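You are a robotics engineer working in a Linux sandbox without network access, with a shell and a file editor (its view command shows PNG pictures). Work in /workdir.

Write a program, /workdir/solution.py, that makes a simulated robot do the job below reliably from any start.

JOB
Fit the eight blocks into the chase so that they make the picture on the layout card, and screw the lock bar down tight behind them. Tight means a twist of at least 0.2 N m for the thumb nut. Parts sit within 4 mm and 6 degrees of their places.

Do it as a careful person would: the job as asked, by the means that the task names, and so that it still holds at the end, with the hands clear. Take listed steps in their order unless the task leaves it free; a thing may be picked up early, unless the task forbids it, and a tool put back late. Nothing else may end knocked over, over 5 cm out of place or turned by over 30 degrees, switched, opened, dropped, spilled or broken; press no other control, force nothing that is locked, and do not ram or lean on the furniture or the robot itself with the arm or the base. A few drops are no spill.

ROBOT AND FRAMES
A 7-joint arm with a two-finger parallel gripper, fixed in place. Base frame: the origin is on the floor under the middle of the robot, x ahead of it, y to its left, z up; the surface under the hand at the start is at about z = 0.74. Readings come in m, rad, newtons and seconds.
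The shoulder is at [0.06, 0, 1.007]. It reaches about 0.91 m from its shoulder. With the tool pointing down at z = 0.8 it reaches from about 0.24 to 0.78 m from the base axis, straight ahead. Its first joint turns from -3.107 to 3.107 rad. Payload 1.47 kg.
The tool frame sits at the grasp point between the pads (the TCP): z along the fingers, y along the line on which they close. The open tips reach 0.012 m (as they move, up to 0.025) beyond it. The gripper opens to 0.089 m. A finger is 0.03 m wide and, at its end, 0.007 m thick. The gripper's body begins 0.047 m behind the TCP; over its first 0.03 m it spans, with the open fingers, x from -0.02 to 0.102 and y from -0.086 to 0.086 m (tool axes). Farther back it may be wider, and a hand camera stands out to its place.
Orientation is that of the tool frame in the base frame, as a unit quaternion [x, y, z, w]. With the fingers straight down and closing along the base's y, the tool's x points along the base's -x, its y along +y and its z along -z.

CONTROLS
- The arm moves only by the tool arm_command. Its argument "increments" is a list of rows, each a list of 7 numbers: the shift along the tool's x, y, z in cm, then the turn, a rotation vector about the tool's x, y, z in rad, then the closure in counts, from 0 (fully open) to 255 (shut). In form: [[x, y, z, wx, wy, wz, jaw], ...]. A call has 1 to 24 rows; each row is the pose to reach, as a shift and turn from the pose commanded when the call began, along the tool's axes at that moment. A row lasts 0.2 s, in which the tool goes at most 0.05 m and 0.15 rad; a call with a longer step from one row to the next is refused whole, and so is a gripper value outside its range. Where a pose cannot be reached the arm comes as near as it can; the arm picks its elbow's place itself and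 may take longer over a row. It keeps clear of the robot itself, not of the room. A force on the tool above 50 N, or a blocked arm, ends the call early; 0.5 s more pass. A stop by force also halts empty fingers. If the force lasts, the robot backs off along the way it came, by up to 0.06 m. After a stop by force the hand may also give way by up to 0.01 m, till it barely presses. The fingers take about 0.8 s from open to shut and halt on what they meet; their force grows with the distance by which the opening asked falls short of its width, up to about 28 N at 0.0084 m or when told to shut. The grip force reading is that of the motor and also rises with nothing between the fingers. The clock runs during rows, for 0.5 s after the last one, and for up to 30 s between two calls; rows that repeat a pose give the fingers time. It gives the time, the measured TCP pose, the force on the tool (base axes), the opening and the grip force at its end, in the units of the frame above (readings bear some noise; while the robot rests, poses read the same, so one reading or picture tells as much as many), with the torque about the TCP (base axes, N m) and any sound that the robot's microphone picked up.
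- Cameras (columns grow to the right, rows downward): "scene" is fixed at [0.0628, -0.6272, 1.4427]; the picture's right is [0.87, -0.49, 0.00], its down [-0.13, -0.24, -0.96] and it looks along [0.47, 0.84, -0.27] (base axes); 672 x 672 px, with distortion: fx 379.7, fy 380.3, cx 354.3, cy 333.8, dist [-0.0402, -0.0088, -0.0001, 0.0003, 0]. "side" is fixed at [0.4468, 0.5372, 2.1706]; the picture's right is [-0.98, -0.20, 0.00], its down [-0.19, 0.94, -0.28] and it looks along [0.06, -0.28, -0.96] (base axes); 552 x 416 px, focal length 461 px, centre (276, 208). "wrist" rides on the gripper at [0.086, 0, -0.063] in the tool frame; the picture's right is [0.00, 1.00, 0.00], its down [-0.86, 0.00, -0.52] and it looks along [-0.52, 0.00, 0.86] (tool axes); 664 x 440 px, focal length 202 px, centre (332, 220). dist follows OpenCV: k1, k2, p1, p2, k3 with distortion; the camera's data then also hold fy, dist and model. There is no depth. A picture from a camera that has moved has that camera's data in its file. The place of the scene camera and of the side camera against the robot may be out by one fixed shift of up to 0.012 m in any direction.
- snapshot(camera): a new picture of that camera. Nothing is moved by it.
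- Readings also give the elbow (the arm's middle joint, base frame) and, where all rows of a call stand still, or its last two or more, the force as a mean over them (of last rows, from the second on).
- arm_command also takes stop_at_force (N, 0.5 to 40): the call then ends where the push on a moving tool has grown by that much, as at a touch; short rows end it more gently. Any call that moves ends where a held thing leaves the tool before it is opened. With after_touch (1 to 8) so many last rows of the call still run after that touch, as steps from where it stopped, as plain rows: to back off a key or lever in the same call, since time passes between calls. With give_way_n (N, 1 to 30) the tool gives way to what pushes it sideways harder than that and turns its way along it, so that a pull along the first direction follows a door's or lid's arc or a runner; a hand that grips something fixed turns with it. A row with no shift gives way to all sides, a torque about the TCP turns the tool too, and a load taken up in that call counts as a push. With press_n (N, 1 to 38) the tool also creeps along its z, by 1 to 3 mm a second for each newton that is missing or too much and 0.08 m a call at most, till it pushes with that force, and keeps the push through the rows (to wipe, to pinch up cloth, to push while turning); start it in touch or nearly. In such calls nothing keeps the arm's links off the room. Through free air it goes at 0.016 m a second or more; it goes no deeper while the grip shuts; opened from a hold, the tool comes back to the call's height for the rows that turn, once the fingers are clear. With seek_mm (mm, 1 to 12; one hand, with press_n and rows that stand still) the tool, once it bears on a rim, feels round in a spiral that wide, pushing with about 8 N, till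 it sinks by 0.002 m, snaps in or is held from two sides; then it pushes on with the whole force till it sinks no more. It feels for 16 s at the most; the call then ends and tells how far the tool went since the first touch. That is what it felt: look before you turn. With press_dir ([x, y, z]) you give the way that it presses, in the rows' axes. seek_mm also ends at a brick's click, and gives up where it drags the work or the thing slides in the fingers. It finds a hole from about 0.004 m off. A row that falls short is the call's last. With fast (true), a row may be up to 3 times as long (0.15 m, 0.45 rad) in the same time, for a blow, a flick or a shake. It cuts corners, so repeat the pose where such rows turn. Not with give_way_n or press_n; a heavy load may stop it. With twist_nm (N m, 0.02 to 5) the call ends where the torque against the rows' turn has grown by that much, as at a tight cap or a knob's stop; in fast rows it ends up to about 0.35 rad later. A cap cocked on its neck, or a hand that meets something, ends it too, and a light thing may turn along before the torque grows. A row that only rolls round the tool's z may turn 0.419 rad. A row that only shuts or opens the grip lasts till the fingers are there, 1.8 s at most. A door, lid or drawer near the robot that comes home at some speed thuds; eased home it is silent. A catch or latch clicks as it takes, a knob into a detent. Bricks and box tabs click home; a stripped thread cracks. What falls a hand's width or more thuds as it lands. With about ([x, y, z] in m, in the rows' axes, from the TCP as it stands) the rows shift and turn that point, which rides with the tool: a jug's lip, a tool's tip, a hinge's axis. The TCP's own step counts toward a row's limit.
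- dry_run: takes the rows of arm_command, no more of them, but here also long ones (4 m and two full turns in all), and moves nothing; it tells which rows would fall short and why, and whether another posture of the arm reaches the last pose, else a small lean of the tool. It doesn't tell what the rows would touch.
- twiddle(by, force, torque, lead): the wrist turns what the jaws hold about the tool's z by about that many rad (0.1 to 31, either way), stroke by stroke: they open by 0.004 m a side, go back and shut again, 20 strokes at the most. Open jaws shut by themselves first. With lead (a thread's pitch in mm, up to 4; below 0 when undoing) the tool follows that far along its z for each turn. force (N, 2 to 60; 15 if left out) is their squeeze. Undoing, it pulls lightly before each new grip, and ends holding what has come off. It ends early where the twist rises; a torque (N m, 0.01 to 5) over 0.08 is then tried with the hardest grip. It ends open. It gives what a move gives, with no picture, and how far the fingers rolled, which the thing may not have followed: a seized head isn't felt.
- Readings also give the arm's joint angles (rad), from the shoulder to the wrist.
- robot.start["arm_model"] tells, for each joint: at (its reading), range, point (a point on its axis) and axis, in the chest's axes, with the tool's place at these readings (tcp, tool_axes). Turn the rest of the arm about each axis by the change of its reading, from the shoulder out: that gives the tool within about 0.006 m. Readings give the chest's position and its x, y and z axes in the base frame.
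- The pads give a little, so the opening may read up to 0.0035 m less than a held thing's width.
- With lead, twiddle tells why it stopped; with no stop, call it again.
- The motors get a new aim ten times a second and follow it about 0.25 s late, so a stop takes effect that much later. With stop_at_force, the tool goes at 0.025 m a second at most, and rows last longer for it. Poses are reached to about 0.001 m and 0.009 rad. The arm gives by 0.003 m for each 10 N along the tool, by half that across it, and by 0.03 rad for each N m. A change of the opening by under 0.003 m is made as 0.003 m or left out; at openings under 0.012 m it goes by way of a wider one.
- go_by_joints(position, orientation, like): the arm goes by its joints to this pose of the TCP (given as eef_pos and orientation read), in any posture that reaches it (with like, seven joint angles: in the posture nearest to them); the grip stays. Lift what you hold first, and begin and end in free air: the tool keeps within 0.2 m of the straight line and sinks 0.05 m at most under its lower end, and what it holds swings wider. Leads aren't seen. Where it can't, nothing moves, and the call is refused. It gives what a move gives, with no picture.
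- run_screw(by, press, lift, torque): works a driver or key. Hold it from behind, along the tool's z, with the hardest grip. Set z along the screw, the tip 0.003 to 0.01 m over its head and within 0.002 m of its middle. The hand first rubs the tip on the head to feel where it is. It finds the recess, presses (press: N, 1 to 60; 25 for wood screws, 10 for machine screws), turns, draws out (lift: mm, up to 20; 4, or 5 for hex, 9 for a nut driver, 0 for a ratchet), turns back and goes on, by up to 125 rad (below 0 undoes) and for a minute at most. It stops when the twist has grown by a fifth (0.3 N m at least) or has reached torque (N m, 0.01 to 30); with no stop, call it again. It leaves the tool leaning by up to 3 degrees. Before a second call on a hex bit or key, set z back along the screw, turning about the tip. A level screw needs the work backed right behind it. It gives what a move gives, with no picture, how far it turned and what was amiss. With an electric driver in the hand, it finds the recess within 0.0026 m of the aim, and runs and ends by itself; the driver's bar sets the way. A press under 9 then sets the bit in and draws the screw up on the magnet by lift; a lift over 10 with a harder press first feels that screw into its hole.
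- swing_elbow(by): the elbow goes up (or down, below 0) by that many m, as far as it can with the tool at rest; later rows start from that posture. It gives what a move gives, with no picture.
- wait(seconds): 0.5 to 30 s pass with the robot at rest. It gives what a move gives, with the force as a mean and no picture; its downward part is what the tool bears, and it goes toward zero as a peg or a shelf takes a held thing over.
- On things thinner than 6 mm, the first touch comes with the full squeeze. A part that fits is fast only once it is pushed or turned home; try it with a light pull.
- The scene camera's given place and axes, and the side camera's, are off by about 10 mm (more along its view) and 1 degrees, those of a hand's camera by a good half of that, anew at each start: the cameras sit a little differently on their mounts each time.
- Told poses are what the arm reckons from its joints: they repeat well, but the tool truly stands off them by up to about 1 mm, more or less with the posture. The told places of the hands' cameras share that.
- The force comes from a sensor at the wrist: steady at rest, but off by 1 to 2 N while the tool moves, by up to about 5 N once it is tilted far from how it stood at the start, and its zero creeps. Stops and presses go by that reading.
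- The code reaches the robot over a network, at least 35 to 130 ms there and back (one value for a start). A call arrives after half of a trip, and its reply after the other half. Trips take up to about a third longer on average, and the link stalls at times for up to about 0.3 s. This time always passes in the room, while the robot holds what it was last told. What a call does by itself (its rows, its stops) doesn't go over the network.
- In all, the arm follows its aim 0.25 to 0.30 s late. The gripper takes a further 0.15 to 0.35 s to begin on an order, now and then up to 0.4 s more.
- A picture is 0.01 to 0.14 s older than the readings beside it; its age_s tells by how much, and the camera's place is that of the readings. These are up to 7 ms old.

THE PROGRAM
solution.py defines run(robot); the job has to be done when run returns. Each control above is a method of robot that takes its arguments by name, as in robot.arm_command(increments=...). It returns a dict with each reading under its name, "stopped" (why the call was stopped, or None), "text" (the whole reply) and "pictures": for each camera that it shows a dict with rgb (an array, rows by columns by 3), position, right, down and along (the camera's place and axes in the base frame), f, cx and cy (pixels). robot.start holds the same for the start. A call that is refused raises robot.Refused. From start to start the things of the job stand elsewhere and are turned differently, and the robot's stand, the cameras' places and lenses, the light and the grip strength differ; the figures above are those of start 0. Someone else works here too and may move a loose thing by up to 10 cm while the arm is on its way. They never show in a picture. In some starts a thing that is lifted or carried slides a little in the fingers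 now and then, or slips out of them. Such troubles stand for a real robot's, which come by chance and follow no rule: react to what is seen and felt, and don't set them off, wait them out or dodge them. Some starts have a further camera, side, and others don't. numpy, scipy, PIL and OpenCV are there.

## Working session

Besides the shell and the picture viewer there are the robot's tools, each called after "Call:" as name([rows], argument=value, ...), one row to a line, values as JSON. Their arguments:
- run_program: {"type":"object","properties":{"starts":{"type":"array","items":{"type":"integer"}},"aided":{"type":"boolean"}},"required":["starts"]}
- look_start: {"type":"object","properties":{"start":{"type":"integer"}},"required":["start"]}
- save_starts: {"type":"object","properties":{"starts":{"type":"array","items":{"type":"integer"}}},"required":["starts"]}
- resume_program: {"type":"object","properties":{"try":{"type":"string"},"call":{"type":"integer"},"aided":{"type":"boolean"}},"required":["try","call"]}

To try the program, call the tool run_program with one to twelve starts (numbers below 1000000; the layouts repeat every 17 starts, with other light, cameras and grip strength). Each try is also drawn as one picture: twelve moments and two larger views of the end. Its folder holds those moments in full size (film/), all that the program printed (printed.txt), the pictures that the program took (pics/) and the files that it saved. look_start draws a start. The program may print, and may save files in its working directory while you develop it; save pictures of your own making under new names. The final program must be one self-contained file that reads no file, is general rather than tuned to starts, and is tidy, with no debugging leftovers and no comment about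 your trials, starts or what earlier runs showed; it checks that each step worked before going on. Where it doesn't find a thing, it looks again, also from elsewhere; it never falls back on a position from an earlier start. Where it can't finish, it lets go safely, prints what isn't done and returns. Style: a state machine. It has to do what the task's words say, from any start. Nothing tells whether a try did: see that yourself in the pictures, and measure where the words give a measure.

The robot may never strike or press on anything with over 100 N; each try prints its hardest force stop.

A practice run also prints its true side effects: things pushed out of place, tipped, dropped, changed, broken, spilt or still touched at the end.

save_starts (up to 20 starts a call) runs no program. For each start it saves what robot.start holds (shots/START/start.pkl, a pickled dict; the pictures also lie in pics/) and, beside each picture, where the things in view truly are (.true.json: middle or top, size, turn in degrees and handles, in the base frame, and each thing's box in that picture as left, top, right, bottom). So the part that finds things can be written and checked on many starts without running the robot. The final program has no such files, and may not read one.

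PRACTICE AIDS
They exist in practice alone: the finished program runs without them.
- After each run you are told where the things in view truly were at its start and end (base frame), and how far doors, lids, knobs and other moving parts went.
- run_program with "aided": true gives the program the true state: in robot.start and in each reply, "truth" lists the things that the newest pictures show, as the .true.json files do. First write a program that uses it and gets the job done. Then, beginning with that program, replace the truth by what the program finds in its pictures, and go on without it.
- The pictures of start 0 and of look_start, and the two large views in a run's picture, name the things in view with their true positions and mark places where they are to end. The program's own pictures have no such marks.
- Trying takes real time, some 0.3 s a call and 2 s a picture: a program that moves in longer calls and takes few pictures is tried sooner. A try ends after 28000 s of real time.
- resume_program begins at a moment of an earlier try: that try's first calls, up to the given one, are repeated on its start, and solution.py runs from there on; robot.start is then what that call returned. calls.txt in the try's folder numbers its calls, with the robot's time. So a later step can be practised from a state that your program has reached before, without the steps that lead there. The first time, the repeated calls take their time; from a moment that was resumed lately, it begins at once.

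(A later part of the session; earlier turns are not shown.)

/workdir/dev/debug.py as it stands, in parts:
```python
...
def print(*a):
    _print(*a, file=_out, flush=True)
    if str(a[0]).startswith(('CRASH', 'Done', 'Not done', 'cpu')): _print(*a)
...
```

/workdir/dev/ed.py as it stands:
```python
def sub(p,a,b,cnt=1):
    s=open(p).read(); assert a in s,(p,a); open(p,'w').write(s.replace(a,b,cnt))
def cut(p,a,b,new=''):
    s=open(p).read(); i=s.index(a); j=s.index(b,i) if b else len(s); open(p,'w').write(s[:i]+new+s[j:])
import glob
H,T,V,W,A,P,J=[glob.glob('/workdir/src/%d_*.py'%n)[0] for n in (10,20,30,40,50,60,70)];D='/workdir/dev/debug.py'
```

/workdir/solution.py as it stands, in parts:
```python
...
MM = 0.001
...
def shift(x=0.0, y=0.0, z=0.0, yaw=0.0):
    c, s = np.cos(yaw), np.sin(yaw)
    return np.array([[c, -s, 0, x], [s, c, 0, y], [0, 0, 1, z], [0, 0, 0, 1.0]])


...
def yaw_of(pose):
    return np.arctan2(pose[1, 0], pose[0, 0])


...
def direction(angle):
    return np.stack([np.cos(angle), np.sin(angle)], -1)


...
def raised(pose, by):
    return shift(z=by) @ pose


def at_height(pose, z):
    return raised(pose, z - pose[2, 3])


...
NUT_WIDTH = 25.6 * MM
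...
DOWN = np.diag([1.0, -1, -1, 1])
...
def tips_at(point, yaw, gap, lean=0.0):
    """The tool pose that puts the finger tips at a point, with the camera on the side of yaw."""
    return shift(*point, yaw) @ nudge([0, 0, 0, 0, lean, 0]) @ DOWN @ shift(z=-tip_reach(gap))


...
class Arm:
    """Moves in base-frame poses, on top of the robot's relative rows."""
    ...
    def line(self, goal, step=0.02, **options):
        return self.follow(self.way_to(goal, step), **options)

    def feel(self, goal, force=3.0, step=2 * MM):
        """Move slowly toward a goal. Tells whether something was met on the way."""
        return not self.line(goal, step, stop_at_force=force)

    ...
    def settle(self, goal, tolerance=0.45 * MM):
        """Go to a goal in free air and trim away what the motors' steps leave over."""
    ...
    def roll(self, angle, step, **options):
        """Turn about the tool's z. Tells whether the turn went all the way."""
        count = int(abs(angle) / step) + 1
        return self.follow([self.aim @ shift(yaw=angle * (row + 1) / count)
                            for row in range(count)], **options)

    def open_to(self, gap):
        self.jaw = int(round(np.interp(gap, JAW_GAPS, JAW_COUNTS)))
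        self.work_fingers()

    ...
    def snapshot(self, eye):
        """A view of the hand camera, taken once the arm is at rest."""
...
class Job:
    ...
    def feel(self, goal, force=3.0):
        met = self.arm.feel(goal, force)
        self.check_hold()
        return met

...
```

Call:
run_program(starts=[300,301,302,303,304,305,306,307,308,309,310,311], aided=false)

```text
start 300: the program ran to its end; ended at 1147 s after 869 calls; force stops 0; side effects: none; picture: runs/031_start300/film.png
truly, at the start (base frame, m): hook block middle [0.427, -0.164, 0.752], turned 168.0 degrees; large square block middle [0.391, 0.429, 0.752], turned -3.0 degrees; zigzag block middle [0.654, 0.003, 0.752], turned -24.0 degrees; branch block middle [0.335, 0.269, 0.752], turned -67.0 degrees; long block middle [0.491, 0.441, 0.752], turned 57.0 degrees; corner block middle [0.533, 0.353, 0.752], turned 114.0 degrees; short block middle [0.519, -0.023, 0.752], turned 25.0 degrees; small square block middle [0.599, -0.164, 0.752], turned 24.0 degrees; lock bar middle [0.604, -0.338, 0.757], turned -152.0 degrees; thumb nut middle [0.367, 0.083, 0.751], turned 28.0 degrees; thumb nut middle [0.304, 0.378, 0.751], turned -103.0 degrees
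truly, at the end (base frame, m): hook block middle [0.509, 0.166, 0.762], turned -79.0 degrees; large square block middle [0.522, 0.102, 0.762], turned -79.0 degrees; zigzag block middle [0.484, 0.161, 0.762], turned -79.0 degrees; branch block middle [0.468, 0.105, 0.762], turned -79.0 degrees; long block middle [0.445, 0.155, 0.762], turned -79.0 degrees; corner block middle [0.445, 0.088, 0.762], turned -79.0 degrees; short block middle [0.418, 0.163, 0.762], turned -79.0 degrees; small square block middle [0.425, 0.125, 0.762], turned -79.0 degrees; lock bar middle [0.559, 0.15, 0.767], turned -79.0 degrees; thumb nut middle [0.571, 0.107, 0.773], turned -78.0 degrees; thumb nut middle [0.555, 0.193, 0.773], turned 122.0 degrees; layout card middle [0.718, 0.293, 0.873], turned -81.0 degrees
Trouble: the fingers met something on the way down to the corner block
Done: the forme is locked up.

start 301: the program ran to its end; ended at 996 s after 692 calls; force stops 0; side effects: none; picture: runs/031_start301/film.png
truly, at the start (base frame, m): hook block middle [0.579, -0.031, 0.752], turned -49.0 degrees; large square block middle [0.199, 0.398, 0.752], turned 58.0 degrees; zigzag block middle [0.647, 0.195, 0.752], turned 57.0 degrees; branch block middle [0.247, 0.289, 0.752], turned -55.0 degrees; long block middle [0.324, 0.47, 0.752], turned -146.0 degrees; corner block middle [0.329, 0.376, 0.752], turned 134.0 degrees; short block middle [0.533, 0.092, 0.752], turned -133.0 degrees; small square block middle [0.693, 0.113, 0.752], turned -149.0 degrees; lock bar middle [0.674, -0.188, 0.757], turned -154.0 degrees; thumb nut middle [0.385, 0.154, 0.751], turned 35.0 degrees; thumb nut middle [0.481, 0.358, 0.751], turned -16.0 degrees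; layout card middle [0.719, 0.465, 0.873], turned -58.0 degrees
truly, at the end (base frame, m): hook block middle [0.485, 0.244, 0.762], turned -51.0 degrees; large square block middle [0.527, 0.194, 0.762], turned -51.0 degrees; zigzag block middle [0.465, 0.228, 0.762], turned -51.0 degrees; branch block middle [0.479, 0.171, 0.762], turned -50.0 degrees; long block middle [0.435, 0.204, 0.762], turned -51.0 degrees; corner block middle [0.467, 0.145, 0.762], turned -50.0 degrees; short block middle [0.407, 0.198, 0.762], turned -51.0 degrees; small square block middle [0.432, 0.168, 0.762], turned -51.0 degrees; lock bar middle [0.536, 0.253, 0.767], turned -51.0 degrees; thumb nut middle [0.568, 0.222, 0.773], turned -30.0 degrees; thumb nut middle [0.512, 0.29, 0.773], turned -162.0 degrees; layout card middle [0.719, 0.465, 0.873], turned -58.0 degrees
Trouble: the branch block caught on the way down
Done: the forme is locked up.

start 302: the program ran to its end; ended at 1177 s after 820 calls; force stops 0; side effects: none; picture: runs/031_start302/film.png
truly, at the start (base frame, m): hook block middle [0.542, 0.182, 0.752], turned -125.0 degrees; large square block middle [0.082, 0.551, 0.752], turned 27.0 degrees; zigzag block middle [0.523, 0.428, 0.752], turned 31.0 degrees; branch block middle [0.227, 0.453, 0.752], turned 170.0 degrees; long block middle [0.197, 0.696, 0.752], turned -61.0 degrees; corner block middle [0.338, 0.7, 0.752], turned 128.0 degrees; short block middle [0.428, 0.295, 0.752], turned -167.0 degrees; small square block middle [0.611, 0.311, 0.752], turned 27.0 degrees; lock bar middle [0.681, 0.163, 0.757], turned 17.0 degrees; thumb nut middle [0.023, 0.733, 0.751], turned -169.0 degrees; thumb nut middle [0.275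, 0.751, 0.751], turned -122.0 degrees
truly, at the end (base frame, m): hook block middle [0.376, 0.524, 0.762], turned -42.0 degrees; large square block middle [0.424, 0.481, 0.762], turned -42.0 degrees; zigzag block middle [0.359, 0.505, 0.762], turned -42.0 degrees; branch block middle [0.38, 0.451, 0.762], turned -42.0 degrees; long block middle [0.332, 0.477, 0.762], turned -42.0 degrees; corner block middle [0.373, 0.424, 0.762], turned -42.0 degrees; short block middle [0.305, 0.467, 0.762], turned -42.0 degrees; small square block middle [0.334, 0.441, 0.762], turned -42.0 degrees; lock bar middle [0.425, 0.542, 0.767], turned -42.0 degrees; thumb nut middle [0.396, 0.574, 0.773], turned 64.0 degrees; thumb nut middle [0.461, 0.515, 0.773], turned 117.0 degrees; layout card middle [0.636, 0.69, 0.873], turned -39.0 degrees
Trouble: the corner block slipped out of the fingers
Done: the forme is locked up.

start 303: the program ran to its end; ended at 1016 s after 728 calls; force stops 0; side effects: none; picture: runs/031_start303/film.png
truly, at the start (base frame, m): hook block middle [0.573, 0.023, 0.752], turned 128.0 degrees; large square block middle [0.245, 0.479, 0.752], turned 165.0 degrees; zigzag block middle [0.639, 0.172, 0.752], turned 99.0 degrees; branch block middle [0.3, 0.391, 0.752], turned -75.0 degrees; long block middle [0.456, 0.555, 0.752], turned -113.0 degrees; corner block middle [0.398, 0.424, 0.752], turned 161.0 degrees; short block middle [0.408, 0.147, 0.752], turned -109.0 degrees; small square block middle [0.716, 0.234, 0.752], turned -1.0 degrees; lock bar middle [0.708, 0.02, 0.757], turned 37.0 degrees; thumb nut middle [0.525, 0.489, 0.751], turned 110.0 degrees; thumb nut middle [0.28, 0.676, 0.751], turned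 136.0 degrees
truly, at the end (base frame, m): hook block middle [0.512, 0.331, 0.762], turned -56.0 degrees; large square block middle [0.55, 0.278, 0.762], turned -55.0 degrees; zigzag block middle [0.491, 0.317, 0.762], turned -56.0 degrees; branch block middle [0.5, 0.26, 0.762], turned -55.0 degrees; long block middle [0.459, 0.296, 0.762], turned -56.0 degrees; corner block middle [0.486, 0.235, 0.762], turned -55.0 degrees; short block middle [0.43, 0.292, 0.762], turned -56.0 degrees; small square block middle [0.452, 0.261, 0.762], turned -56.0 degrees; lock bar middle [0.565, 0.336, 0.767], turned -56.0 degrees; thumb nut middle [0.593, 0.302, 0.773], turned 7.0 degrees; thumb nut middle [0.544, 0.375, 0.773], turned 16.0 degrees; layout card middle [0.714, 0.574, 0.873], turned -43.0 degrees
Trouble: the large square block has been moved
Done: the forme is locked up.

start 304: the program ran to its end; ended at 1381 s after 892 calls; force stops 0; side effects: none; picture: runs/031_start304/film.png
truly, at the start (base frame, m): hook block middle [0.526, 0.085, 0.752], turned 110.0 degrees; large square block middle [0.068, 0.478, 0.752], turned 36.0 degrees; zigzag block middle [0.538, 0.307, 0.752], turned -142.0 degrees; branch block middle [0.147, 0.378, 0.752], turned -65.0 degrees; long block middle [0.222, 0.609, 0.752], turned -138.0 degrees; corner block middle [0.26, 0.5, 0.752], turned -81.0 degrees; short block middle [0.419, 0.193, 0.752], turned -120.0 degrees; small square block middle [0.542, 0.206, 0.752], turned 49.0 degrees; lock bar middle [0.733, 0.213, 0.757], turned 55.0 degrees; thumb nut middle [-0.027, 0.57, 0.751], turned 144.0 degrees; thumb nut middle [0.241, 0.302, 0.751], turned -46.0 degrees; layout card middle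 [0.542, 0.561, 0.873], turned -28.0 degrees
truly, at the end (base frame, m): hook block middle [0.368, 0.401, 0.762], turned -40.0 degrees; large square block middle [0.418, 0.361, 0.762], turned -39.0 degrees; zigzag block middle [0.351, 0.382, 0.762], turned -40.0 degrees; branch block middle [0.375, 0.329, 0.762], turned -39.0 degrees; long block middle [0.326, 0.353, 0.762], turned -40.0 degrees; corner block middle [0.369, 0.302, 0.762], turned -39.0 degrees; short block middle [0.3, 0.342, 0.762], turned -40.0 degrees; small square block middle [0.329, 0.317, 0.762], turned -40.0 degrees; lock bar middle [0.417, 0.421, 0.767], turned -40.0 degrees; thumb nut middle [0.453, 0.396, 0.773], turned 135.0 degrees; thumb nut middle [0.386, 0.453, 0.773], turned -135.0 degrees; layout card middle [0.542, 0.561, 0.873], turned -28.0 degrees
Trouble: the right thumb nut slipped out of the fingers
Trouble: the right thumb nut slipped out of the fingers
Done: the forme is locked up.

start 305: the program ran to its end; ended at 1173 s after 858 calls; force stops 0; side effects: none; picture: runs/031_start305/film.png
truly, at the start (base frame, m): hook block middle [0.526, 0.082, 0.752], turned 120.0 degrees; large square block middle [0.12, 0.481, 0.752], turned 56.0 degrees; zigzag block middle [0.525, 0.245, 0.752], turned 86.0 degrees; branch block middle [0.187, 0.369, 0.752], turned -2.0 degrees; long block middle [0.138, 0.591, 0.752], turned -101.0 degrees; corner block middle [0.278, 0.449, 0.752], turned -58.0 degrees; short block middle [0.439, 0.196, 0.752], turned -115.0 degrees; small square block middle [0.466, 0.139, 0.752], turned 68.0 degrees; lock bar middle [0.778, 0.115, 0.757], turned 159.0 degrees; thumb nut middle [0.005, 0.715, 0.751],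 turned -119.0 degrees; thumb nut middle [0.23, 0.645, 0.751], turned -119.0 degrees
truly, at the end (base frame, m): hook block middle [0.374, 0.387, 0.762], turned -38.0 degrees; large square block middle [0.425, 0.347, 0.762], turned -38.0 degrees; zigzag block middle [0.358, 0.367, 0.762], turned -38.0 degrees; branch block middle [0.383, 0.314, 0.762], turned -38.0 degrees; long block middle [0.333, 0.337, 0.762], turned -38.0 degrees; corner block middle [0.377, 0.287, 0.762], turned -38.0 degrees; short block middle [0.307, 0.325, 0.762], turned -38.0 degrees; small square block middle [0.338, 0.301, 0.762], turned -38.0 degrees; lock bar middle [0.421, 0.407, 0.767], turned -38.0 degrees; thumb nut middle [0.39, 0.438, 0.774], turned -160.0 degrees; thumb nut middle [0.46, 0.383, 0.773], turned 111.0 degrees; layout card middle [0.508, 0.509, 0.873], turned -38.0 degrees
Trouble: the long block slipped out of the fingers
Done: the forme is locked up.

start 306: the program ran to its end; ended at 1209 s after 909 calls; force stops 0; side effects: none; picture: runs/031_start306/film.png
truly, at the start (base frame, m): hook block middle [0.611, 0.019, 0.752], turned 33.0 degrees; large square block middle [0.249, 0.435, 0.752], turned 43.0 degrees; zigzag block middle [0.636, 0.189, 0.752], turned 7.0 degrees; branch block middle [0.318, 0.321, 0.752], turned 92.0 degrees; long block middle [0.334, 0.568, 0.752], turned 135.0 degrees; corner block middle [0.396, 0.442, 0.752], turned 124.0 degrees; short block middle [0.593, 0.106, 0.752], turned -62.0 degrees; small square block middle [0.736, 0.133, 0.752], turned -120.0 degrees; lock bar middle [0.819, -0.151, 0.757], turned 135.0 degrees; thumb nut middle [0.45, 0.557, 0.751], turned 94.0 degrees;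 thumb nut middle [0.23, 0.544, 0.751], turned 162.0 degrees
truly, at the end (base frame, m): hook block middle [0.526, 0.324, 0.762], turned -48.0 degrees; large square block middle [0.57, 0.276, 0.762], turned -48.0 degrees; zigzag block middle [0.507, 0.307, 0.762], turned -48.0 degrees; branch block middle [0.523, 0.251, 0.762], turned -48.0 degrees; long block middle [0.478, 0.282, 0.762], turned -48.0 degrees; corner block middle [0.512, 0.225, 0.762], turned -48.0 degrees; short block middle [0.45, 0.275, 0.762], turned -48.0 degrees; small square block middle [0.476, 0.246, 0.762], turned -48.0 degrees; lock bar middle [0.577, 0.336, 0.767], turned -48.0 degrees; thumb nut middle [0.61, 0.306, 0.773], turned -13.0 degrees; thumb nut middle [0.551, 0.372, 0.773], turned 47.0 degrees; layout card middle [0.733, 0.392, 0.873], turned -54.0 degrees
Done: the forme is locked up.

start 307: the program ran to its end; ended at 1114 s after 816 calls; force stops 0; side effects: none; picture: runs/031_start307/film.png
truly, at the start (base frame, m): hook block middle [0.398, -0.296, 0.752], turned 63.0 degrees; large square block middle [0.311, 0.391, 0.752], turned 50.0 degrees; zigzag block middle [0.509, -0.122, 0.752], turned -30.0 degrees; branch block middle [0.29, 0.179, 0.752], turned -107.0 degrees; long block middle [0.431, 0.35, 0.752], turned -164.0 degrees; corner block middle [0.425, 0.246, 0.752], turned 12.0 degrees; short block middle [0.407, -0.167, 0.752], turned 172.0 degrees; small square block middle [0.592, -0.234, 0.752], turned 138.0 degrees; lock bar middle [0.53, -0.41, 0.757], turned 139.0 degrees; thumb nut middle [0.354, 0.487, 0.751], turned 145.0 degrees; thumb nut middle [0.532, 0.48, 0.751], turned 77.0 degrees
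truly, at the end (base frame, m): hook block middle [0.457, 0.085, 0.762], turned -86.0 degrees; large square block middle [0.463, 0.021, 0.762], turned -86.0 degrees; zigzag block middle [0.431, 0.083, 0.762], turned -86.0 degrees; branch block middle [0.41, 0.03, 0.762], turned -85.0 degrees; long block middle [0.393, 0.082, 0.762], turned -86.0 degrees; corner block middle [0.385, 0.015, 0.762], turned -85.0 degrees; short block middle [0.366, 0.093, 0.762], turned -86.0 degrees; small square block middle [0.369, 0.053, 0.762], turned -86.0 degrees; lock bar middle [0.505, 0.064, 0.767], turned -86.0 degrees; thumb nut middle [0.512, 0.02, 0.773], turned -8.0 degrees; thumb nut middle [0.506, 0.108, 0.773], turned -44.0 degrees; layout card middle [0.75, 0.082, 0.873], turned -106.0 degrees
Done: the forme is locked up.

start 308: the program ran to its end; ended at 1016 s after 736 calls; force stops 0; side effects: none; picture: runs/031_start308/film.png
truly, at the start (base frame, m): hook block middle [0.574, 0.033, 0.752], turned -149.0 degrees; large square block middle [0.131, 0.481, 0.752], turned 44.0 degrees; zigzag block middle [0.599, 0.227, 0.752], turned 162.0 degrees; branch block middle [0.244, 0.365, 0.752], turned -46.0 degrees; long block middle [0.268, 0.563, 0.752], turned 8.0 degrees; corner block middle [0.335, 0.489, 0.752], turned 168.0 degrees; short block middle [0.496, 0.126, 0.752], turned -153.0 degrees; small square block middle [0.668, 0.15, 0.752], turned 52.0 degrees; lock bar middle [0.733, 0.069, 0.757], turned 124.0 degrees; thumb nut middle [0.348, 0.393, 0.751], turned 13.0 degrees; thumb nut middle [0.357, 0.6, 0.751], turned -168.0 degrees; layout card middle [0.641, 0.455, 0.873], turned -39.0 degrees
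truly, at the end (base frame, m): hook block middle [0.419, 0.335, 0.762], turned -44.0 degrees; large square block middle [0.466, 0.29, 0.762], turned -44.0 degrees; zigzag block middle [0.401, 0.317, 0.762], turned -44.0 degrees; branch block middle [0.421, 0.262, 0.762], turned -44.0 degrees; long block middle [0.374, 0.29, 0.762], turned -44.0 degrees; corner block middle [0.412, 0.235, 0.762], turned -44.0 degrees; short block middle [0.346, 0.281, 0.762], turned -44.0 degrees; small square block middle [0.374, 0.254, 0.762], turned -44.0 degrees; lock bar middle [0.47, 0.35, 0.767], turned -44.0 degrees; thumb nut middle [0.441, 0.384, 0.773], turned -126.0 degrees; thumb nut middle [0.504, 0.322, 0.773], turned 83.0 degrees; layout card middle [0.641, 0.455, 0.873], turned -39.0 degrees
Done: the forme is locked up.

start 309: the program ran to its end; ended at 1195 s after 800 calls; force stops 0; side effects: none; picture: runs/031_start309/film.png
truly, at the start (base frame, m): hook block middle [0.458, 0.152, 0.752], turned 10.0 degrees; large square block middle [-0.031, 0.513, 0.752], turned 64.0 degrees; zigzag block middle [0.482, 0.41, 0.752], turned 24.0 degrees; branch block middle [0.162, 0.419, 0.752], turned -126.0 degrees; long block middle [0.084, 0.586, 0.752], turned -86.0 degrees; corner block middle [0.106, 0.479, 0.752], turned 111.0 degrees; short block middle [0.298, 0.209, 0.752], turned -135.0 degrees; small square block middle [0.357, 0.189, 0.752], turned 3.0 degrees; lock bar middle [0.674, 0.109, 0.757], turned 174.0 degrees; thumb nut middle [0.17, 0.664, 0.751], turned 139.0 degrees; thumb nut middle [-0.006, 0.627, 0.751], turned 1.0 degrees
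truly, at the end (base frame, m): hook block middle [0.308, 0.418, 0.762], turned -44.0 degrees; large square block middle [0.356, 0.374, 0.762], turned -45.0 degrees; zigzag block middle [0.291, 0.4, 0.762], turned -44.0 degrees; branch block middle [0.31, 0.346, 0.762], turned -44.0 degrees; long block middle [0.263, 0.374, 0.762], turned -44.0 degrees; corner block middle [0.301, 0.319, 0.762], turned -44.0 degrees; short block middle [0.236, 0.364, 0.762], turned -44.0 degrees; small square block middle [0.263, 0.337, 0.762], turned -44.0 degrees; lock bar middle [0.359, 0.434, 0.767], turned -44.0 degrees; thumb nut middle [0.33, 0.468, 0.773], turned 15.0 degrees; thumb nut middle [0.393, 0.406, 0.773], turned 15.0 degrees; layout card middle [0.584, 0.549, 0.873], turned -42.0 degrees
Trouble: the short block slipped out of the fingers
Trouble: the short block slipped out of the fingers
Trouble: the right thumb nut slipped out of the fingers
Done: the forme is locked up.

start 310: the program ran to its end; ended at 967 s after 728 calls; force stops 0; side effects: none; picture: runs/031_start310/film.png
truly, at the start (base frame, m): hook block middle [0.597, 0.047, 0.752], turned 59.0 degrees; large square block middle [0.227, 0.489, 0.752], turned -143.0 degrees; zigzag block middle [0.704, 0.29, 0.752], turned 63.0 degrees; branch block middle [0.333, 0.322, 0.752], turned -66.0 degrees; long block middle [0.342, 0.533, 0.752], turned 40.0 degrees; corner block middle [0.414, 0.464, 0.752], turned -176.0 degrees; short block middle [0.483, 0.149, 0.752], turned 177.0 degrees; small square block middle [0.548, 0.183, 0.752], turned 11.0 degrees; lock bar middle [0.698, -0.015, 0.757], turned 56.0 degrees; thumb nut middle [0.179, 0.674, 0.751], turned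 -132.0 degrees; thumb nut middle [0.303, 0.626, 0.751], turned -23.0 degrees; layout card middle [0.629, 0.626, 0.873], turned -35.0 degrees
truly, at the end (base frame, m): hook block middle [0.494, 0.389, 0.762], turned -50.0 degrees; large square block middle [0.537, 0.341, 0.762], turned -50.0 degrees; zigzag block middle [0.474, 0.373, 0.762], turned -50.0 degrees; branch block middle [0.489, 0.317, 0.762], turned -49.0 degrees; long block middle [0.444, 0.349, 0.762], turned -50.0 degrees; corner block middle [0.478, 0.29, 0.762], turned -50.0 degrees; short block middle [0.417, 0.342, 0.762], turned -50.0 degrees; small square block middle [0.441, 0.313, 0.762], turned -50.0 degrees; lock bar middle [0.546, 0.399, 0.767], turned -50.0 degrees; thumb nut middle [0.577, 0.369, 0.773], turned 97.0 degrees; thumb nut middle [0.52, 0.436, 0.773], turned -142.0 degrees; layout card middle [0.629, 0.626, 0.873], turned -35.0 degrees
Done: the forme is locked up.

start 311: the program ran to its end; ended at 1686 s after 1271 calls; force stops 0; side effects: none; picture: runs/031_start311/film.png
truly, at the start (base frame, m): hook block middle [0.547, -0.234, 0.752], turned 63.0 degrees; large square block middle [0.424, 0.438, 0.752], turned 25.0 degrees; zigzag block middle [0.672, -0.008, 0.752], turned 43.0 degrees; branch block middle [0.474, 0.262, 0.752], turned -86.0 degrees; long block middle [0.627, 0.417, 0.752], turned 164.0 degrees; corner block middle [0.68, 0.292, 0.752], turned 120.0 degrees; short block middle [0.477, -0.031, 0.752], turned 169.0 degrees; small square block middle [0.629, -0.145, 0.752], turned -177.0 degrees; lock bar middle [0.669, -0.319, 0.757], turned 37.0 degrees; thumb nut middle [0.553, 0.601, 0.751], turned 136.0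 degrees; thumb nut middle [0.361, 0.42, 0.751], turned -98.0 degrees
truly, at the end (base frame, m): hook block middle [0.587, 0.149, 0.762], turned -80.0 degrees; large square block middle [0.6, 0.085, 0.762], turned -79.0 degrees; zigzag block middle [0.562, 0.145, 0.762], turned -80.0 degrees; branch block middle [0.546, 0.089, 0.762], turned -79.0 degrees; long block middle [0.524, 0.139, 0.762], turned -80.0 degrees; corner block middle [0.524, 0.071, 0.762], turned -79.0 degrees; short block middle [0.497, 0.147, 0.762], turned -80.0 degrees; small square block middle [0.503, 0.109, 0.762], turned -80.0 degrees; lock bar middle [0.637, 0.132, 0.767], turned -79.0 degrees; thumb nut middle [0.633, 0.176, 0.773], turned 20.0 degrees; thumb nut middle [0.649, 0.09, 0.773], turned 132.0 degrees; layout card middle [0.871, 0.21, 0.873], turned -75.0 degrees
Trouble: the branch block slipped out of the fingers
Trouble: the branch block slipped out of the fingers
Trouble: the branch block slipped out of the fingers
Trouble: the fingers met something on the way down to the hook block
Trouble: the lock bar slipped out of the fingers
Done: the forme is locked up.
```

```bash
cd /workdir && md5sum solution.py && cp solution.py dev/final_v20.py; grep -n "seek" src/*.py; grep -n "seek" -A3 dev/e4[0-9].py | cut -c1-170 | head -70; for v in 16 17 18 19; do echo v$v; grep -n "seek" dev/src_v$v/*.py | cut -c1-140; done; cat dev/miss.py; tail -32 runs/031_start305/calls.txt | paste - - - -
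```

```text
ef8d711728fa071d4d82d525ef6162bd  solution.py
src/50_arm.py:121:    def seek(self):
src/50_arm.py:123:        self.follow([self.aim] * 2, press_n=8, seek_mm=3)
src/70_job.py:424:            arm.follow([arm.aim] * 2, press_n=8, seek_mm=3)
dev/e44.py:24:    def seek(self):
dev/e44.py-25-        \"\"\"Press down lightly and feel round in a small spiral till the tool sinks.\"\"\"
dev/e44.py:26:        self.follow([self.aim] * 2, press_n=8, seek_mm=3)
dev/e44.py-27-        self.aim = self.tool
dev/e44.py-28-        self.relax()
dev/e44.py-29-""")
v16
dev/src_v16/70_job.py:334:            arm.follow([arm.aim] * 2, press_n=8, seek_mm=3)
v17
dev/src_v17/70_job.py:399:            arm.follow([arm.aim] * 2, press_n=8, seek_mm=3)
v18
dev/src_v18/70_job.py:412:            arm.follow([arm.aim] * 2, press_n=8, seek_mm=3)
v19
dev/src_v19/50_arm.py:121:    def seek(self):
dev/src_v19/50_arm.py:123:        self.follow([self.aim] * 2, press_n=8, seek_mm=3)
dev/src_v19/70_job.py:424:            arm.follow([arm.aim] * 2, press_n=8, seek_mm=3)

# ---- practice: miss the studs on purpose; in every second layout also sweep the blocks after the bar
_los = Job.lower_on_studs; _M = dict(swept=False)
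def lower_on_studs(s):
    rng = np.random.default_rng(_S['calls']); c = s.world.chase
    s.world.chase = c @ shift(*direction(rng.uniform(0, 7)) * rng.uniform(1.5, 2.2) * MM)
    try: return _los(s)
    finally: s.world.chase = c
Job.lower_on_studs = lower_on_studs
_lg = Job.let_go
def let_go(s):
    if _S['state'] == 'seat_bar' and not _M['swept'] and s.world.chase[1, 3] < .15:
        _M['swept'] = True; _r = Job.rise; Job.rise = lambda s: None; _lg(s); Job.rise = _r
        s.arm.settle(at_height(s.arm.aim, s.world.chase[2, 3] + .0465)); s.arm.open_to(FULL_GAP); s.rise(); print('    SWEPT')
    else: _lg(s)
Job.let_go = let_go
827 1132.6 s arm_command	828 1133.9 s arm_command	829 1134.7 s arm_command	830 1135.9 s arm_command
831 1137.1 s arm_command	832 1138.8 s arm_command	833 1139.5 s arm_command	834 1140.3 s arm_command
835 1141.5 s arm_command	836 1145.5 s arm_command	837 1146.7 s arm_command	838 1147.7 s arm_command
839 1148.5 s arm_command	840 1149.6 s arm_command	841 1150.5 s arm_command	842 1152.1 s arm_command
843 1152.8 s arm_command	844 1153.6 s arm_command	845 1154.8 s arm_command	846 1159.4 s arm_command
847 1160.6 s arm_command	848 1161.5 s arm_command	849 1163.1 s arm_command	850 1165.1 s arm_command
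851 1165.2 s snapshot	852 1166.2 s wait	853 1166.3 s snapshot	854 1167.3 s wait
855 1167.4 s snapshot	856 1168.4 s wait	857 1169.7 s arm_command	858 1172.8 s arm_command
```

View /workdir/runs/031_start305/film.png

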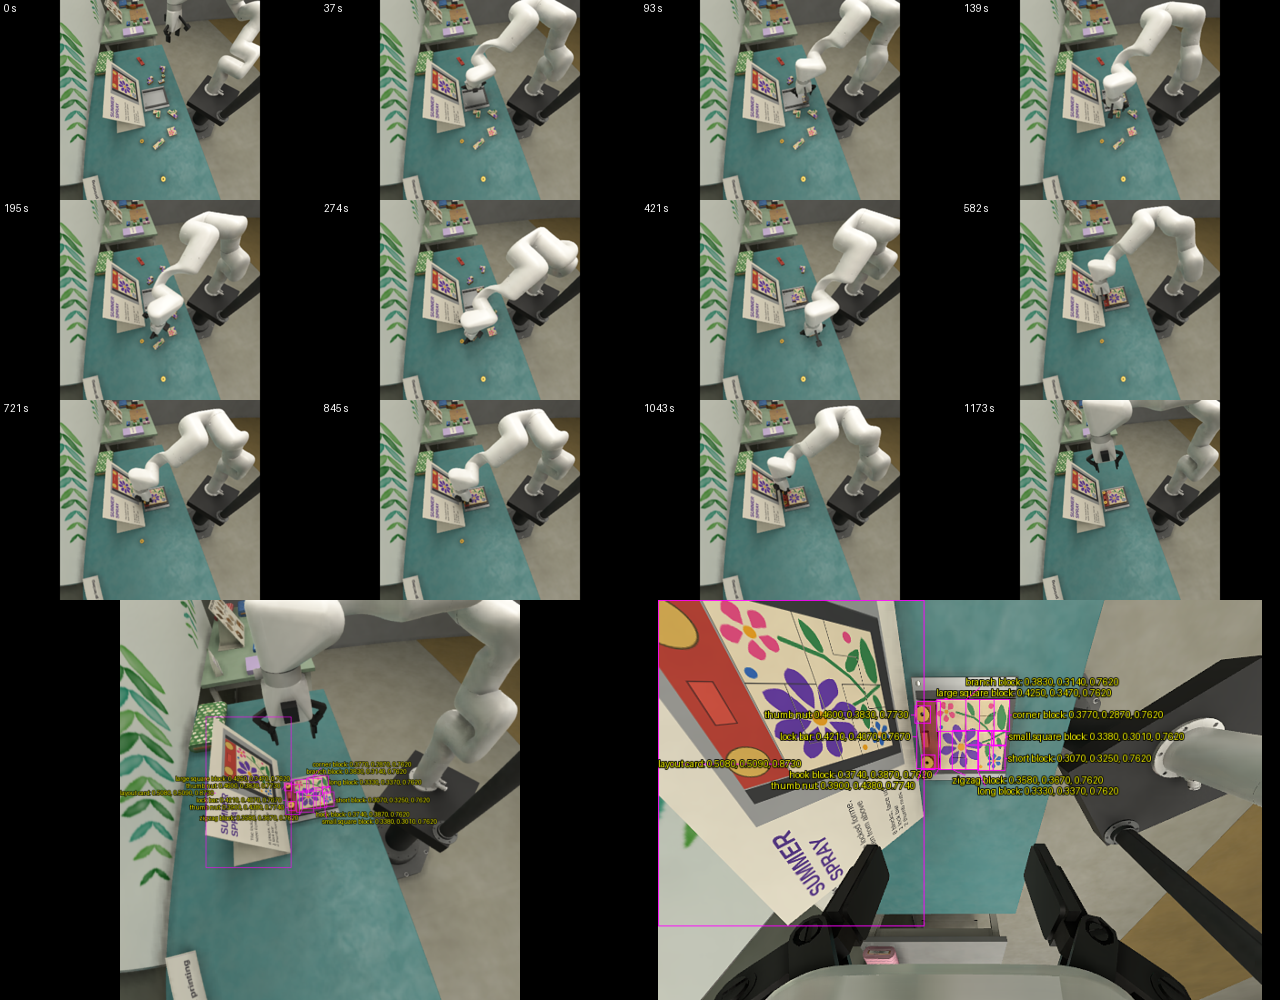

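```bash
cd /workdir && cat dev/e44.py | cut -c1-150 | head -70; cat > dev/gauge.py <<'E'

# ---- practice: measure the twist that each seated nut holds
def run(robot):
    arm = Arm(robot)
    def nuts():
        return [t for t in robot.snapshot(camera="wrist")["truth"] if "nut" in t["name"]]
    truth = robot.snapshot(camera="wrist")["truth"]
    yaw = np.radians(next(t["yaw"] for t in truth if t["name"] == "lock bar"))
    for nut in nuts():
        c = np.array(nut["centre"])
        print("NUT", nut)
        tool = tips_at([c[0], c[1], 0.778], yaw - 0.25, NUT_WIDTH)
        arm.open_to(NUT_WIDTH + 8 * MM)
        back = shift(*(-0.06 * direction(yaw + np.pi / 2)))
        arm.line(at_height(back @ tool, arm.aim[2, 3])); arm.line(raised(back @ tool, 0.04))
        arm.line(raised(tool, 0.04)); arm.feel(tool, 4.0); arm.settle(tool)
        m0 = robot.wait(seconds=1)["moment"][2]
        arm.open_to(0)
        out = []
        for k in range(16):
            m = robot.wait(seconds=0.5)["moment"][2] - m0
            t = min(nuts(), key=lambda t: np.linalg.norm(np.array(t["centre"]) - c))
            out.append("%.2f Nm hand %.1f nut %.1f" % (m, np.degrees(yaw_of(arm.tool @ DOWN)), t["yaw"]))
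            if abs(m) > 0.36: break
            arm.roll(0.03, 0.04)
        print("; ".join(out))
        arm.open_to(NUT_WIDTH + 8 * MM); arm.line(raised(arm.aim, 0.04))
E
cat src/*.py dev/gauge.py > solution.py
```

```text
from ed import *
sub(A,"""            if self.reply["stopped"]:
                self.aim = self.tool
                return False
""","""            miss = six_of(inverse(self.tool) @ batch[-1]) * [1, 1, 1, 0.1, 0.1, 0.1]
            if self.reply["stopped"] or np.abs(miss).max() > 6 * MM:
                self.aim = self.tool
                return False
""")
sub(A,"""    def line(self, goal, step=0.02, **options):
        way = six_of(inverse(self.aim) @ goal)
        count = int(max(np.linalg.norm(way[:3]) / step, np.linalg.norm(way[3:]) / 0.12)) + 1
        return self.follow([between(self.aim, goal, (row + 1) / count) for row in range(count)],
                           **options)
""","""    def way_to(self, goal, step=0.02):
        \"\"\"Poses, a row apart, on the straight way to a goal.\"\"\"
        way = six_of(inverse(self.aim) @ goal)
        count = int(max(np.linalg.norm(way[:3]) / step, np.linalg.norm(way[3:]) / 0.12)) + 1
        return [between(self.aim, goal, (row + 1) / count) for row in range(count)]
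""")
sub(A,"""        return not self.line(goal, step, stop_at_force=force)
""","""        return not self.follow(self.way_to(goal, step), stop_at_force=force)

    def seek(self):
        \"\"\"Press down lightly and feel round in a small spiral till the tool sinks.\"\"\"
        self.follow([self.aim] * 2, press_n=8, seek_mm=3)
        self.aim = self.tool
        self.relax()
""")
sub(A,"""        self.line(goal, 0.01)
        self.idle""","""        self.follow(self.way_to(goal, 0.01))
        self.idle""")
cut(J,"    def go(self, poses):","    def travel(",'''    def go(self, poses):
        arrived = self.arm.follow(poses + poses[-1:])
        self.check_hold()
        if not arrived:
            raise Trouble(f"the arm fell short of its goal ({self.arm.reply['stopped']})")

    def straight(self, goal, step=0.02):
        self.go(self.arm.way_to(goal, step))

''')
sub(J,"""            self.arm.line(raised(self.arm.aim, short), 0.008)
            self.check_hold()
""","""            self.straight(raised(self.arm.aim, short), 0.008)
""")
sub(J,"""        arm.line(self.planner.lifted(part, part.pose) @ inverse(self.hold), 0.008)
        self.check_hold()
""","""        self.straight(self.planner.lifted(part, part.pose) @ inverse(self.hold), 0.008)
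""")
sub(J,"            arm.line(tool)\n","            arm.follow(arm.way_to(tool))\n")
sub(J,'"torque" in arm.reply["stopped"]','"torque" in str(arm.reply["stopped"])')
sub(J," arm.line("," self.straight(",99)
sub(J,"Carry the part over its place and measure it there, together with the chase.","Carry the part over its place and see there how it sits in the f
sub(J,"""        if not loose:
            return self.finish
""","""        if not loose:
            return self.review
""")
sub(J,"""                self.doubt |= loose[1] is world.bar
""","")
sub(J,"""        if not strays and self.doubt and not world.bar.fitted:
            return self.review
        if not strays and world.on_stud(part) and not part.suspect:
            return self.reach_nut
""","""        if not strays and self.doubt and not world.locked():
            return self.review
        if not strays and world.on_stud(part) and not part.suspect:
            return self.reach_nut
        if not strays and part.kind == "block" and world.in_chase(world.bar):
```

Call:
resume_program(try="031_start305", call=858, aided=true)

```text
start 305: the program crashed; ended at 1173 s after 0 calls; force stops 0; side effects: none; picture: runs/032_start305/film.png
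truly, at the start (base frame, m): hook block middle [0.526, 0.082, 0.752], turned 120.0 degrees; large square block middle [0.12, 0.481, 0.752], turned 56.0 degrees; zigzag block middle [0.525, 0.245, 0.752], turned 86.0 degrees; branch block middle [0.187, 0.369, 0.752], turned -2.0 degrees; long block middle [0.138, 0.591, 0.752], turned -101.0 degrees; corner block middle [0.278, 0.449, 0.752], turned -58.0 degrees; short block middle [0.439, 0.196, 0.752], turned -115.0 degrees; small square block middle [0.466, 0.139, 0.752], turned 68.0 degrees; lock bar middle [0.778, 0.115, 0.757], turned 159.0 degrees; thumb nut middle [0.005, 0.715, 0.751], turned -119.0 degrees; thumb nut middle [0.23, 0.645, 0.751], turned -119.0 degrees
truly, at the end (base frame, m): hook block middle [0.374, 0.387, 0.762], turned -38.0 degrees; large square block middle [0.425, 0.347, 0.762], turned -38.0 degrees; zigzag block middle [0.358, 0.367, 0.762], turned -38.0 degrees; branch block middle [0.383, 0.314, 0.762], turned -38.0 degrees; long block middle [0.333, 0.337, 0.762], turned -38.0 degrees; corner block middle [0.377, 0.287, 0.762], turned -38.0 degrees; short block middle [0.307, 0.325, 0.762], turned -38.0 degrees; small square block middle [0.338, 0.301, 0.762], turned -38.0 degrees; lock bar middle [0.421, 0.407, 0.767], turned -38.0 degrees; thumb nut middle [0.39, 0.438, 0.774], turned -160.0 degrees; thumb nut middle [0.46, 0.383, 0.773], turned 111.0 degrees; layout card middle [0.508, 0.509, 0.873], turned -38.0 degrees
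Traceback (most recent call last):
  File "solution.py", line 2279, in run
    arm = Arm(robot)
  File "solution.py", line 1365, in __init__
    self.camera = carry(inverse(self.tool), robot.start["pictures"]["wrist"]["position"])
                                            ~~~~~~~~~~~~~~~~~~~~~~~^^^^^^^^^
KeyError: 'wrist'
```

```bash
cd /workdir && sed -i 's|^    arm = Arm(robot)|    robot.start["pictures"] = robot.snapshot(camera="wrist")["pictures"]\n    arm = Arm(robot)|' dev/gauge.py && cat src/*.py dev/gauge.py > solution.py
```

```text
(no output)
```

Call:
resume_program(try="031_start305", call=858, aided=true)

```text
start 305: the program ran to its end; ended at 1271 s after 124 calls; force stops 0; side effects: none; picture: runs/033_start305/film.png
truly, at the start (base frame, m): hook block middle [0.526, 0.082, 0.752], turned 120.0 degrees; large square block middle [0.12, 0.481, 0.752], turned 56.0 degrees; zigzag block middle [0.525, 0.245, 0.752], turned 86.0 degrees; branch block middle [0.187, 0.369, 0.752], turned -2.0 degrees; long block middle [0.138, 0.591, 0.752], turned -101.0 degrees; corner block middle [0.278, 0.449, 0.752], turned -58.0 degrees; short block middle [0.439, 0.196, 0.752], turned -115.0 degrees; small square block middle [0.466, 0.139, 0.752], turned 68.0 degrees; lock bar middle [0.778, 0.115, 0.757], turned 159.0 degrees; thumb nut middle [0.005, 0.715, 0.751], turned -119.0 degrees; thumb nut middle [0.23, 0.645, 0.751], turned -119.0 degrees
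truly, at the end (base frame, m): hook block middle [0.374, 0.387, 0.762], turned -38.0 degrees; large square block middle [0.425, 0.347, 0.762], turned -38.0 degrees; zigzag block middle [0.358, 0.367, 0.762], turned -38.0 degrees; branch block middle [0.383, 0.314, 0.762], turned -38.0 degrees; long block middle [0.333, 0.337, 0.762], turned -38.0 degrees; corner block middle [0.377, 0.287, 0.762], turned -38.0 degrees; short block middle [0.307, 0.325, 0.762], turned -38.0 degrees; small square block middle [0.338, 0.301, 0.762], turned -38.0 degrees; lock bar middle [0.421, 0.407, 0.767], turned -38.0 degrees; thumb nut middle [0.39, 0.438, 0.774], turned 174.0 degrees; thumb nut middle [0.46, 0.383, 0.773], turned 110.0 degrees; layout card middle [0.508, 0.509, 0.873], turned -38.0 degrees
NUT {'name': 'thumb nut', 'centre': [0.39, 0.438, 0.774], 'size': [0.026, 0.026, 0.023], 'yaw': -160.0, 'tilt': 0, 'foot_top_z': [0.762, 0.785]}
-0.02 Nm hand -52.5 nut -160.0; 0.02 Nm hand -54.0 nut -161.0; 0.01 Nm hand -55.4 nut -163.0; 0.02 Nm hand -57.4 nut -165.0; 0.00 Nm hand -58.9 nut -166.0; 0.02 Nm hand -60.9 nut -168.0; -0.01 Nm hand -62.4 nut -170.0; 0.00 Nm hand -64.1 nut -171.0; 0.01 Nm hand -65.8 nut -173.0; -0.01 Nm hand -67.7 nut -175.0; 0.00 Nm hand -69.3 nut -176.0; 0.01 Nm hand -70.8 nut -178.0; 0.02 Nm hand -72.8 nut 180.0; 0.00 Nm hand -74.5 nut 178.0; 0.00 Nm hand -76.0 nut 177.0; 0.00 Nm hand -77.7 nut 175.0
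NUT {'name': 'thumb nut', 'centre': [0.46, 0.383, 0.773], 'size': [0.026, 0.026, 0.023], 'yaw': 111.0, 'tilt': 0, 'foot_top_z': [0.762, 0.785]}
-0.02 Nm hand -52.4 nut 111.0; 0.07 Nm hand -53.7 nut 111.0; 0.09 Nm hand -55.4 nut 111.0; 0.16 Nm hand -57.1 nut 111.0; 0.16 Nm hand -59.1 nut 111.0; 0.19 Nm hand -60.8 nut 110.0; 0.10 Nm hand -62.5 nut 110.0; 0.15 Nm hand -64.3 nut 110.0; 0.06 Nm hand -66.0 nut 110.0; 0.07 Nm hand -67.4 nut 110.0; 0.04 Nm hand -69.5 nut 110.0; 0.02 Nm hand -71.0 nut 110.0; 0.02 Nm hand -72.9 nut 110.0; 0.05 Nm hand -74.5 nut 110.0; -0.01 Nm hand -76.4 nut 110.0; 0.06 Nm hand -78.0 nut 110.0
```

```bash
cd /workdir && cp dev/final_v20.py solution.py; python3 - <<'E'
L=[l.split() for l in open('runs/031_start305/calls.txt') if l[0].isdigit()]
p=0
for l in L:
    n,t=int(l[0]),float(l[1])
    if n>500: print('%d:%s%.1f'%(n,l[3][0] if l[3]!='arm_command' else '',t-p),end=' ')
    p=t
E
echo; grep -A40 "screw_nut left" runs/030_start118/dbg.txt | cut -c1-150 | head -70
```

```text
501:1.2 502:1.4 503:0.8 504:1.1 505:2.6 506:2.5 507:1.5 508:0.8 509:1.2 510:1.8 511:1.1 512:1.4 513:0.8 514:1.2 515:1.7 516:1.6 517:1.3 518:0.8 519:1.2 520:1.8 521:1.4 522:1.5 523:0.8 524:1.4 525:2.6 526:2.2 527:1.4 528:0.8 529:1.2 530:2.5 531:2.0 532:1.5 533:0.8 534:1.2 535:1.8 536:1.5 537:1.4 538:0.8 539:1.6 540:1.8 541:1.7 542:1.3 543:0.8 544:1.2 545:1.8 546:1.2 547:1.5 548:0.8 549:1.4 550:1.7 551:1.6 552:1.3 553:0.8 554:1.2 555:1.8 556:1.7 557:1.7 558:0.8 559:1.2 560:2.6 561:1.9 562:1.4 563:0.8 564:1.2 565:1.8 566:1.3 567:1.4 568:0.8 569:1.2 570:1.7 571:1.2 572:1.4 573:0.8 574:1.4 575:1.7 576:1.0 577:1.4 578:0.8 579:1.4 580:1.8 581:1.3 582:1.4 583:0.8 584:1.4 585:1.8 586:1.1 587:1.5 588:0.8 589:1.2 590:1.8 591:1.1 592:1.4 593:0.8 594:1.4 595:1.8 596:1.5 597:1.4 598:0.7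 599:1.2 600:1.8 601:1.5 602:1.4 603:0.8 604:1.1 605:2.6 606:2.0 607:1.4 608:0.7 609:1.2 610:2.6 611:1.9 612:1.4 613:0.8 614:1.4 615:1.8 616:1.5 617:1.3 618:0.8 619:1.2 620:1.8 621:1.1 622:1.4 623:0.8 624:1.2 625:1.8 626:1.7 627:1.4 628:0.7 629:1.2 630:1.8 631:1.2 632:1.4 633:0.7 634:1.2 635:1.8 636:1.2 637:1.4 638:0.7 639:1.2 640:1.7 641:1.2 642:1.0 643:0.7 644:1.2 645:3.6 646:1.2 647:0.8 648:0.8 649:1.1 650:3.3 651:1.1 652:1.0 653:0.8 654:1.2 655:5.0 656:1.2 657:0.9 658:5.5 659:1.4 660:1.1 661:s0.1 662:1.0 663:3.0 664:0.8 665:s0.0 666:w1.1 667:s0.0 668:w1.1 669:s0.0 670:w1.1 671:1.2 672:s0.1 673:w1.0 674:s0.1 675:w1.0 676:s0.1 677:w1.1 678:2.0 679:5.4 680:5.4 681:2.0 682:s0.1 683:w1.0 684:s0.1 685:1.5 686:0.7 687:0.8 688:0.8 689:0.8 690:0.8 691:2.0 692:1.2 693:1.0 694:0.8 695:1.2 696:2.0 697:1.1 698:1.6 699:0.8 700:1.3 701:2.0 702:1.0 703:1.4 704:0.8 705:1.1 706:2.0 707:1.2 708:1.5 709:0.8 710:1.2 711:2.0 712:1.2 713:1.5 714:0.8 715:1.2 716:1.9 717:1.3 718:1.3 719:0.8 720:1.2 721:2.0 722:1.2 723:1.3 724:0.8 725:1.4 726:2.0 727:1.5 728:1.4 729:0.8 730:1.3 731:2.8 732:2.0 733:1.3 734:0.8 735:1.2 736:2.0 737:1.1 738:1.4 739:0.8 740:1.2 741:2.0 742:1.7 743:1.4 744:0.7 745:1.2 746:2.0 747:1.2 748:1.4 749:0.7 750:1.2 751:2.0 752:1.2 753:1.4 754:0.7 755:1.2 756:2.1 757:1.2 758:1.4 759:0.7 760:1.2 761:2.1 762:1.2 763:1.4 764:0.7 765:1.2 766:2.2 767:1.1 768:1.6 769:0.7 770:1.2 771:2.0 772:1.2 773:1.6 774:0.7 775:1.4 776:2.0 777:1.7 778:1.4 779:0.8 780:1.3 781:2.0 782:1.2 783:1.4 784:0.8 785:1.3 786:2.8 787:2.0 788:1.3 789:0.8 790:1.2 791:2.0 792:1.2 793:1.3 794:0.8 795:1.2 796:2.0 797:1.7 798:1.4 799:0.8 800:1.3 801:2.0 802:1.5 803:1.5 804:0.8 805:1.2 806:1.9 807:1.5 808:1.4 809:0.8 810:1.2 811:2.0 812:1.1 813:1.4 814:0.8 815:1.4 816:2.0 817:1.6 818:1.3 819:0.8 820:1.2 821:2.0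 822:1.2 823:1.4 824:0.8 825:1.2 826:2.0 827:1.2 828:1.3 829:0.8 830:1.2 831:1.2 832:1.7 833:0.7 834:0.8 835:1.2 836:4.0 837:1.2 838:1.0 839:0.8 840:1.1 841:0.9 842:1.6 843:0.7 844:0.8 845:1.2 846:4.6 847:1.2 848:0.9 849:1.6 850:2.0 851:s0.1 852:w1.0 853:s0.1 854:w1.0 855:s0.1 856:w1.0 857:1.3 858:3.1 
[584s #420 v69] screw_nut left thumb nut  
    #425 arm_ [ -0.2   0.8  40.4   0.   -0.1 144.5] F[-0.1  3.9 -0.4] gap 25.6 
    #430 arm_ [  0.3   0.8  41.2  -0.    0.1 144.9] F[-0.4  1.6  0.4] gap 26.0 
    #435 arm_ [  0.1   0.5  41.    0.5  -0.1 144.7] F[-0.1  3.6 -0.2] gap 25.6 
    #440 arm_ [  0.2   0.9  40.5   0.1   0.2 144.6] F[-0.1  1.1 -0.4] gap 26.0 
    #445 arm_ [ -0.3   0.8  40.9  -0.1  -0.2 144.8] F[-0.1  3.5 -0.1] gap 25.2 
    #450 arm_ [  0.    0.6  40.5  -0.1  -0.  145. ] F[ 0.2  0.8 -0.3] gap 26.0 
    #455 arm_ [ -0.1   0.8  40.4  -0.    0.1 144.6] F[ 0.1  1.1 -0.4] gap 25.2 
    #460 arm_ [  0.4   0.5  40.8  -0.2   0.1 144.7] F[-0.1  0.7 -0.1] gap 26.0 
    #465 arm_ [  0.    0.8  41.1  -0.    0.1 144.8] F[-0.1  1.2 -0.4] gap 25.2 
    #470 arm_ [  0.1   0.7  40.2   0.1   0.  144.9] F[-0.2  2.  -2.9] gap 26.0 
    #475 arm_ [ -0.2   0.9  40.6  -0.1  -0.  145. ] F[ 0.2  1.  -0.2] gap 25.2 
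    #480 arm_ [  0.4   0.2  40.8  -0.    0.1 144.9] F[ 0.5  0.7 -0.3] gap 26.0 
    #485 arm_ [  0.1   0.5  40.4  -0.    0.1 145. ] F[ 0.2  1.4 -0.5] gap 25.2 
    #490 arm_ [  0.    0.6  40.3  -0.1  -0.  145. ] F[-0.1  1.6 -0.4] gap 26.0 
    #495 arm_ [ -0.1   0.6  40.5   0.    0.  144.7] F[ 0.1  2.5 -2.8] gap 25.2 
    #500 arm_ [  0.5   0.4  40.4  -0.1   0.3 144.9] F[-0.2 -2.  -0.4] gap 26.0 
    #505 arm_ [  0.7   0.2  41.1  -0.2   0.1 144.5] F[ 2.5 -2.   1.4] gap 25.2 
    #510 arm_ [ -0.1   0.9  41.1   0.2   0.2 144.9] F[ 0.1  1.1 -0.5] gap 26.0 
    #515 arm_ [  0.1   0.6  40.7  -0.    0.1 144.7] F[-0.2  1.4 -0.6] gap 25.2 
    #520 arm_ [ -0.2   0.6  40.7  -0.2   0.1 144.9] F[-0.   0.9 -0.3] gap 26.0 
    #525 arm_ [ -0.1   0.6  40.9  -0.2   0.2 144.9] F[ 0.2  1.  -0.3] gap 25.2 
    #530 arm_ [  0.5   0.2  40.7   0.2  -0.1 144.5] F[ 0.2 -2.1  0.9] gap 26.0 
    #535 arm_ [  0.6   0.5  40.6  -0.3  -0.1 145. ] F[ 0.4 -0.3 -1.5] gap 25.2 
    #540 arm_ [  0.3   0.7  40.8  -0.1  -0.  145. ] F[ 0.4  0.9 -0.5] gap 26.0 
    #545 arm_ [  0.3   0.7  40.8  -0.    0.1 144.7] F[-0.1  0.9  0. ] gap 25.2 
    #550 arm_ [ -0.2   0.8  40.9  -0.    0.1 144.7] F[0.5 0.8 0. ] gap 26.0 
    #555 arm_ [  0.4   0.3  41.    0.5   0.  145. ] F[ 0.1  0.6 -0.2] gap 25.2 
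    #560 arm_ [  0.1   0.7  41.    0.    0.  144.9] F[ 0.6  0.9 -0.2] gap 26.0 
    #565 arm_ [  0.3   0.3  41.2  -0.2   0.1 172.7] F[1.  0.2 0.2] gap 25.2 TWIST0.12
    #570 arm_ [   0.4    0.5   40.5    0.2   -0.1 -160.8] F[ 0.3  0.5 -0.3] gap 25.2 TWIST0.23
    #575 arm_ [   0.5    0.5   40.5    0.2   -0.1 -161.5] F[0.3 0.2 0.4] gap 25.2 TWIST0.23
    #580 arm_ [  -0.5    0.5   40.5    0.3   -0.3 -163. ] F[ 0.3  1.  -0.1] gap 25.2 TWIST0.32
[804s #582 v69] approach right thumb nut  
[814s #590 v70] grasp right thumb nut w26 back0 aside0 tumbled0 [ 0.  0. 33.] y[ 1.  -0.3  0. ] lean -0 tilt 0 q [ 1.1  0.9  0.3  1.2 -0.3  1.1  0.2]
    #592 arm_ [-341.6   64.3   10.1   -0.     0.1  112.4] F[ 0.3  0.5 -0.3] gap 39.7 
[822s #597 v72] bring right thumb nut  
    hold True change [ 0.1 -0.1 -0.3 -0.  -0.4 -0. ]
[835s #601 v73] start_nut right thumb nut  
    #606 arm_ [ 0.2  0.6  6.3 -0.1 -0.  -0.1] F[ 0.5  1.2 -0.3] gap 25.2 TOUCH
[841s #606 v73] screw_nut right thumb nut  
```

```bash
cd /workdir && cat > dev/peek.py <<'E'
def run(robot):
    s = robot.start
    print([l for l in s["text"].splitlines() if not l.startswith(("chest", "elbow", "joint", "truth"))])
    print([(t["centre"], t["yaw"]) for t in robot.snapshot(camera="wrist")["truth"] if "nut" in t["name"]])
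E
cp dev/peek.py solution.py
```

```text
(no output)
```

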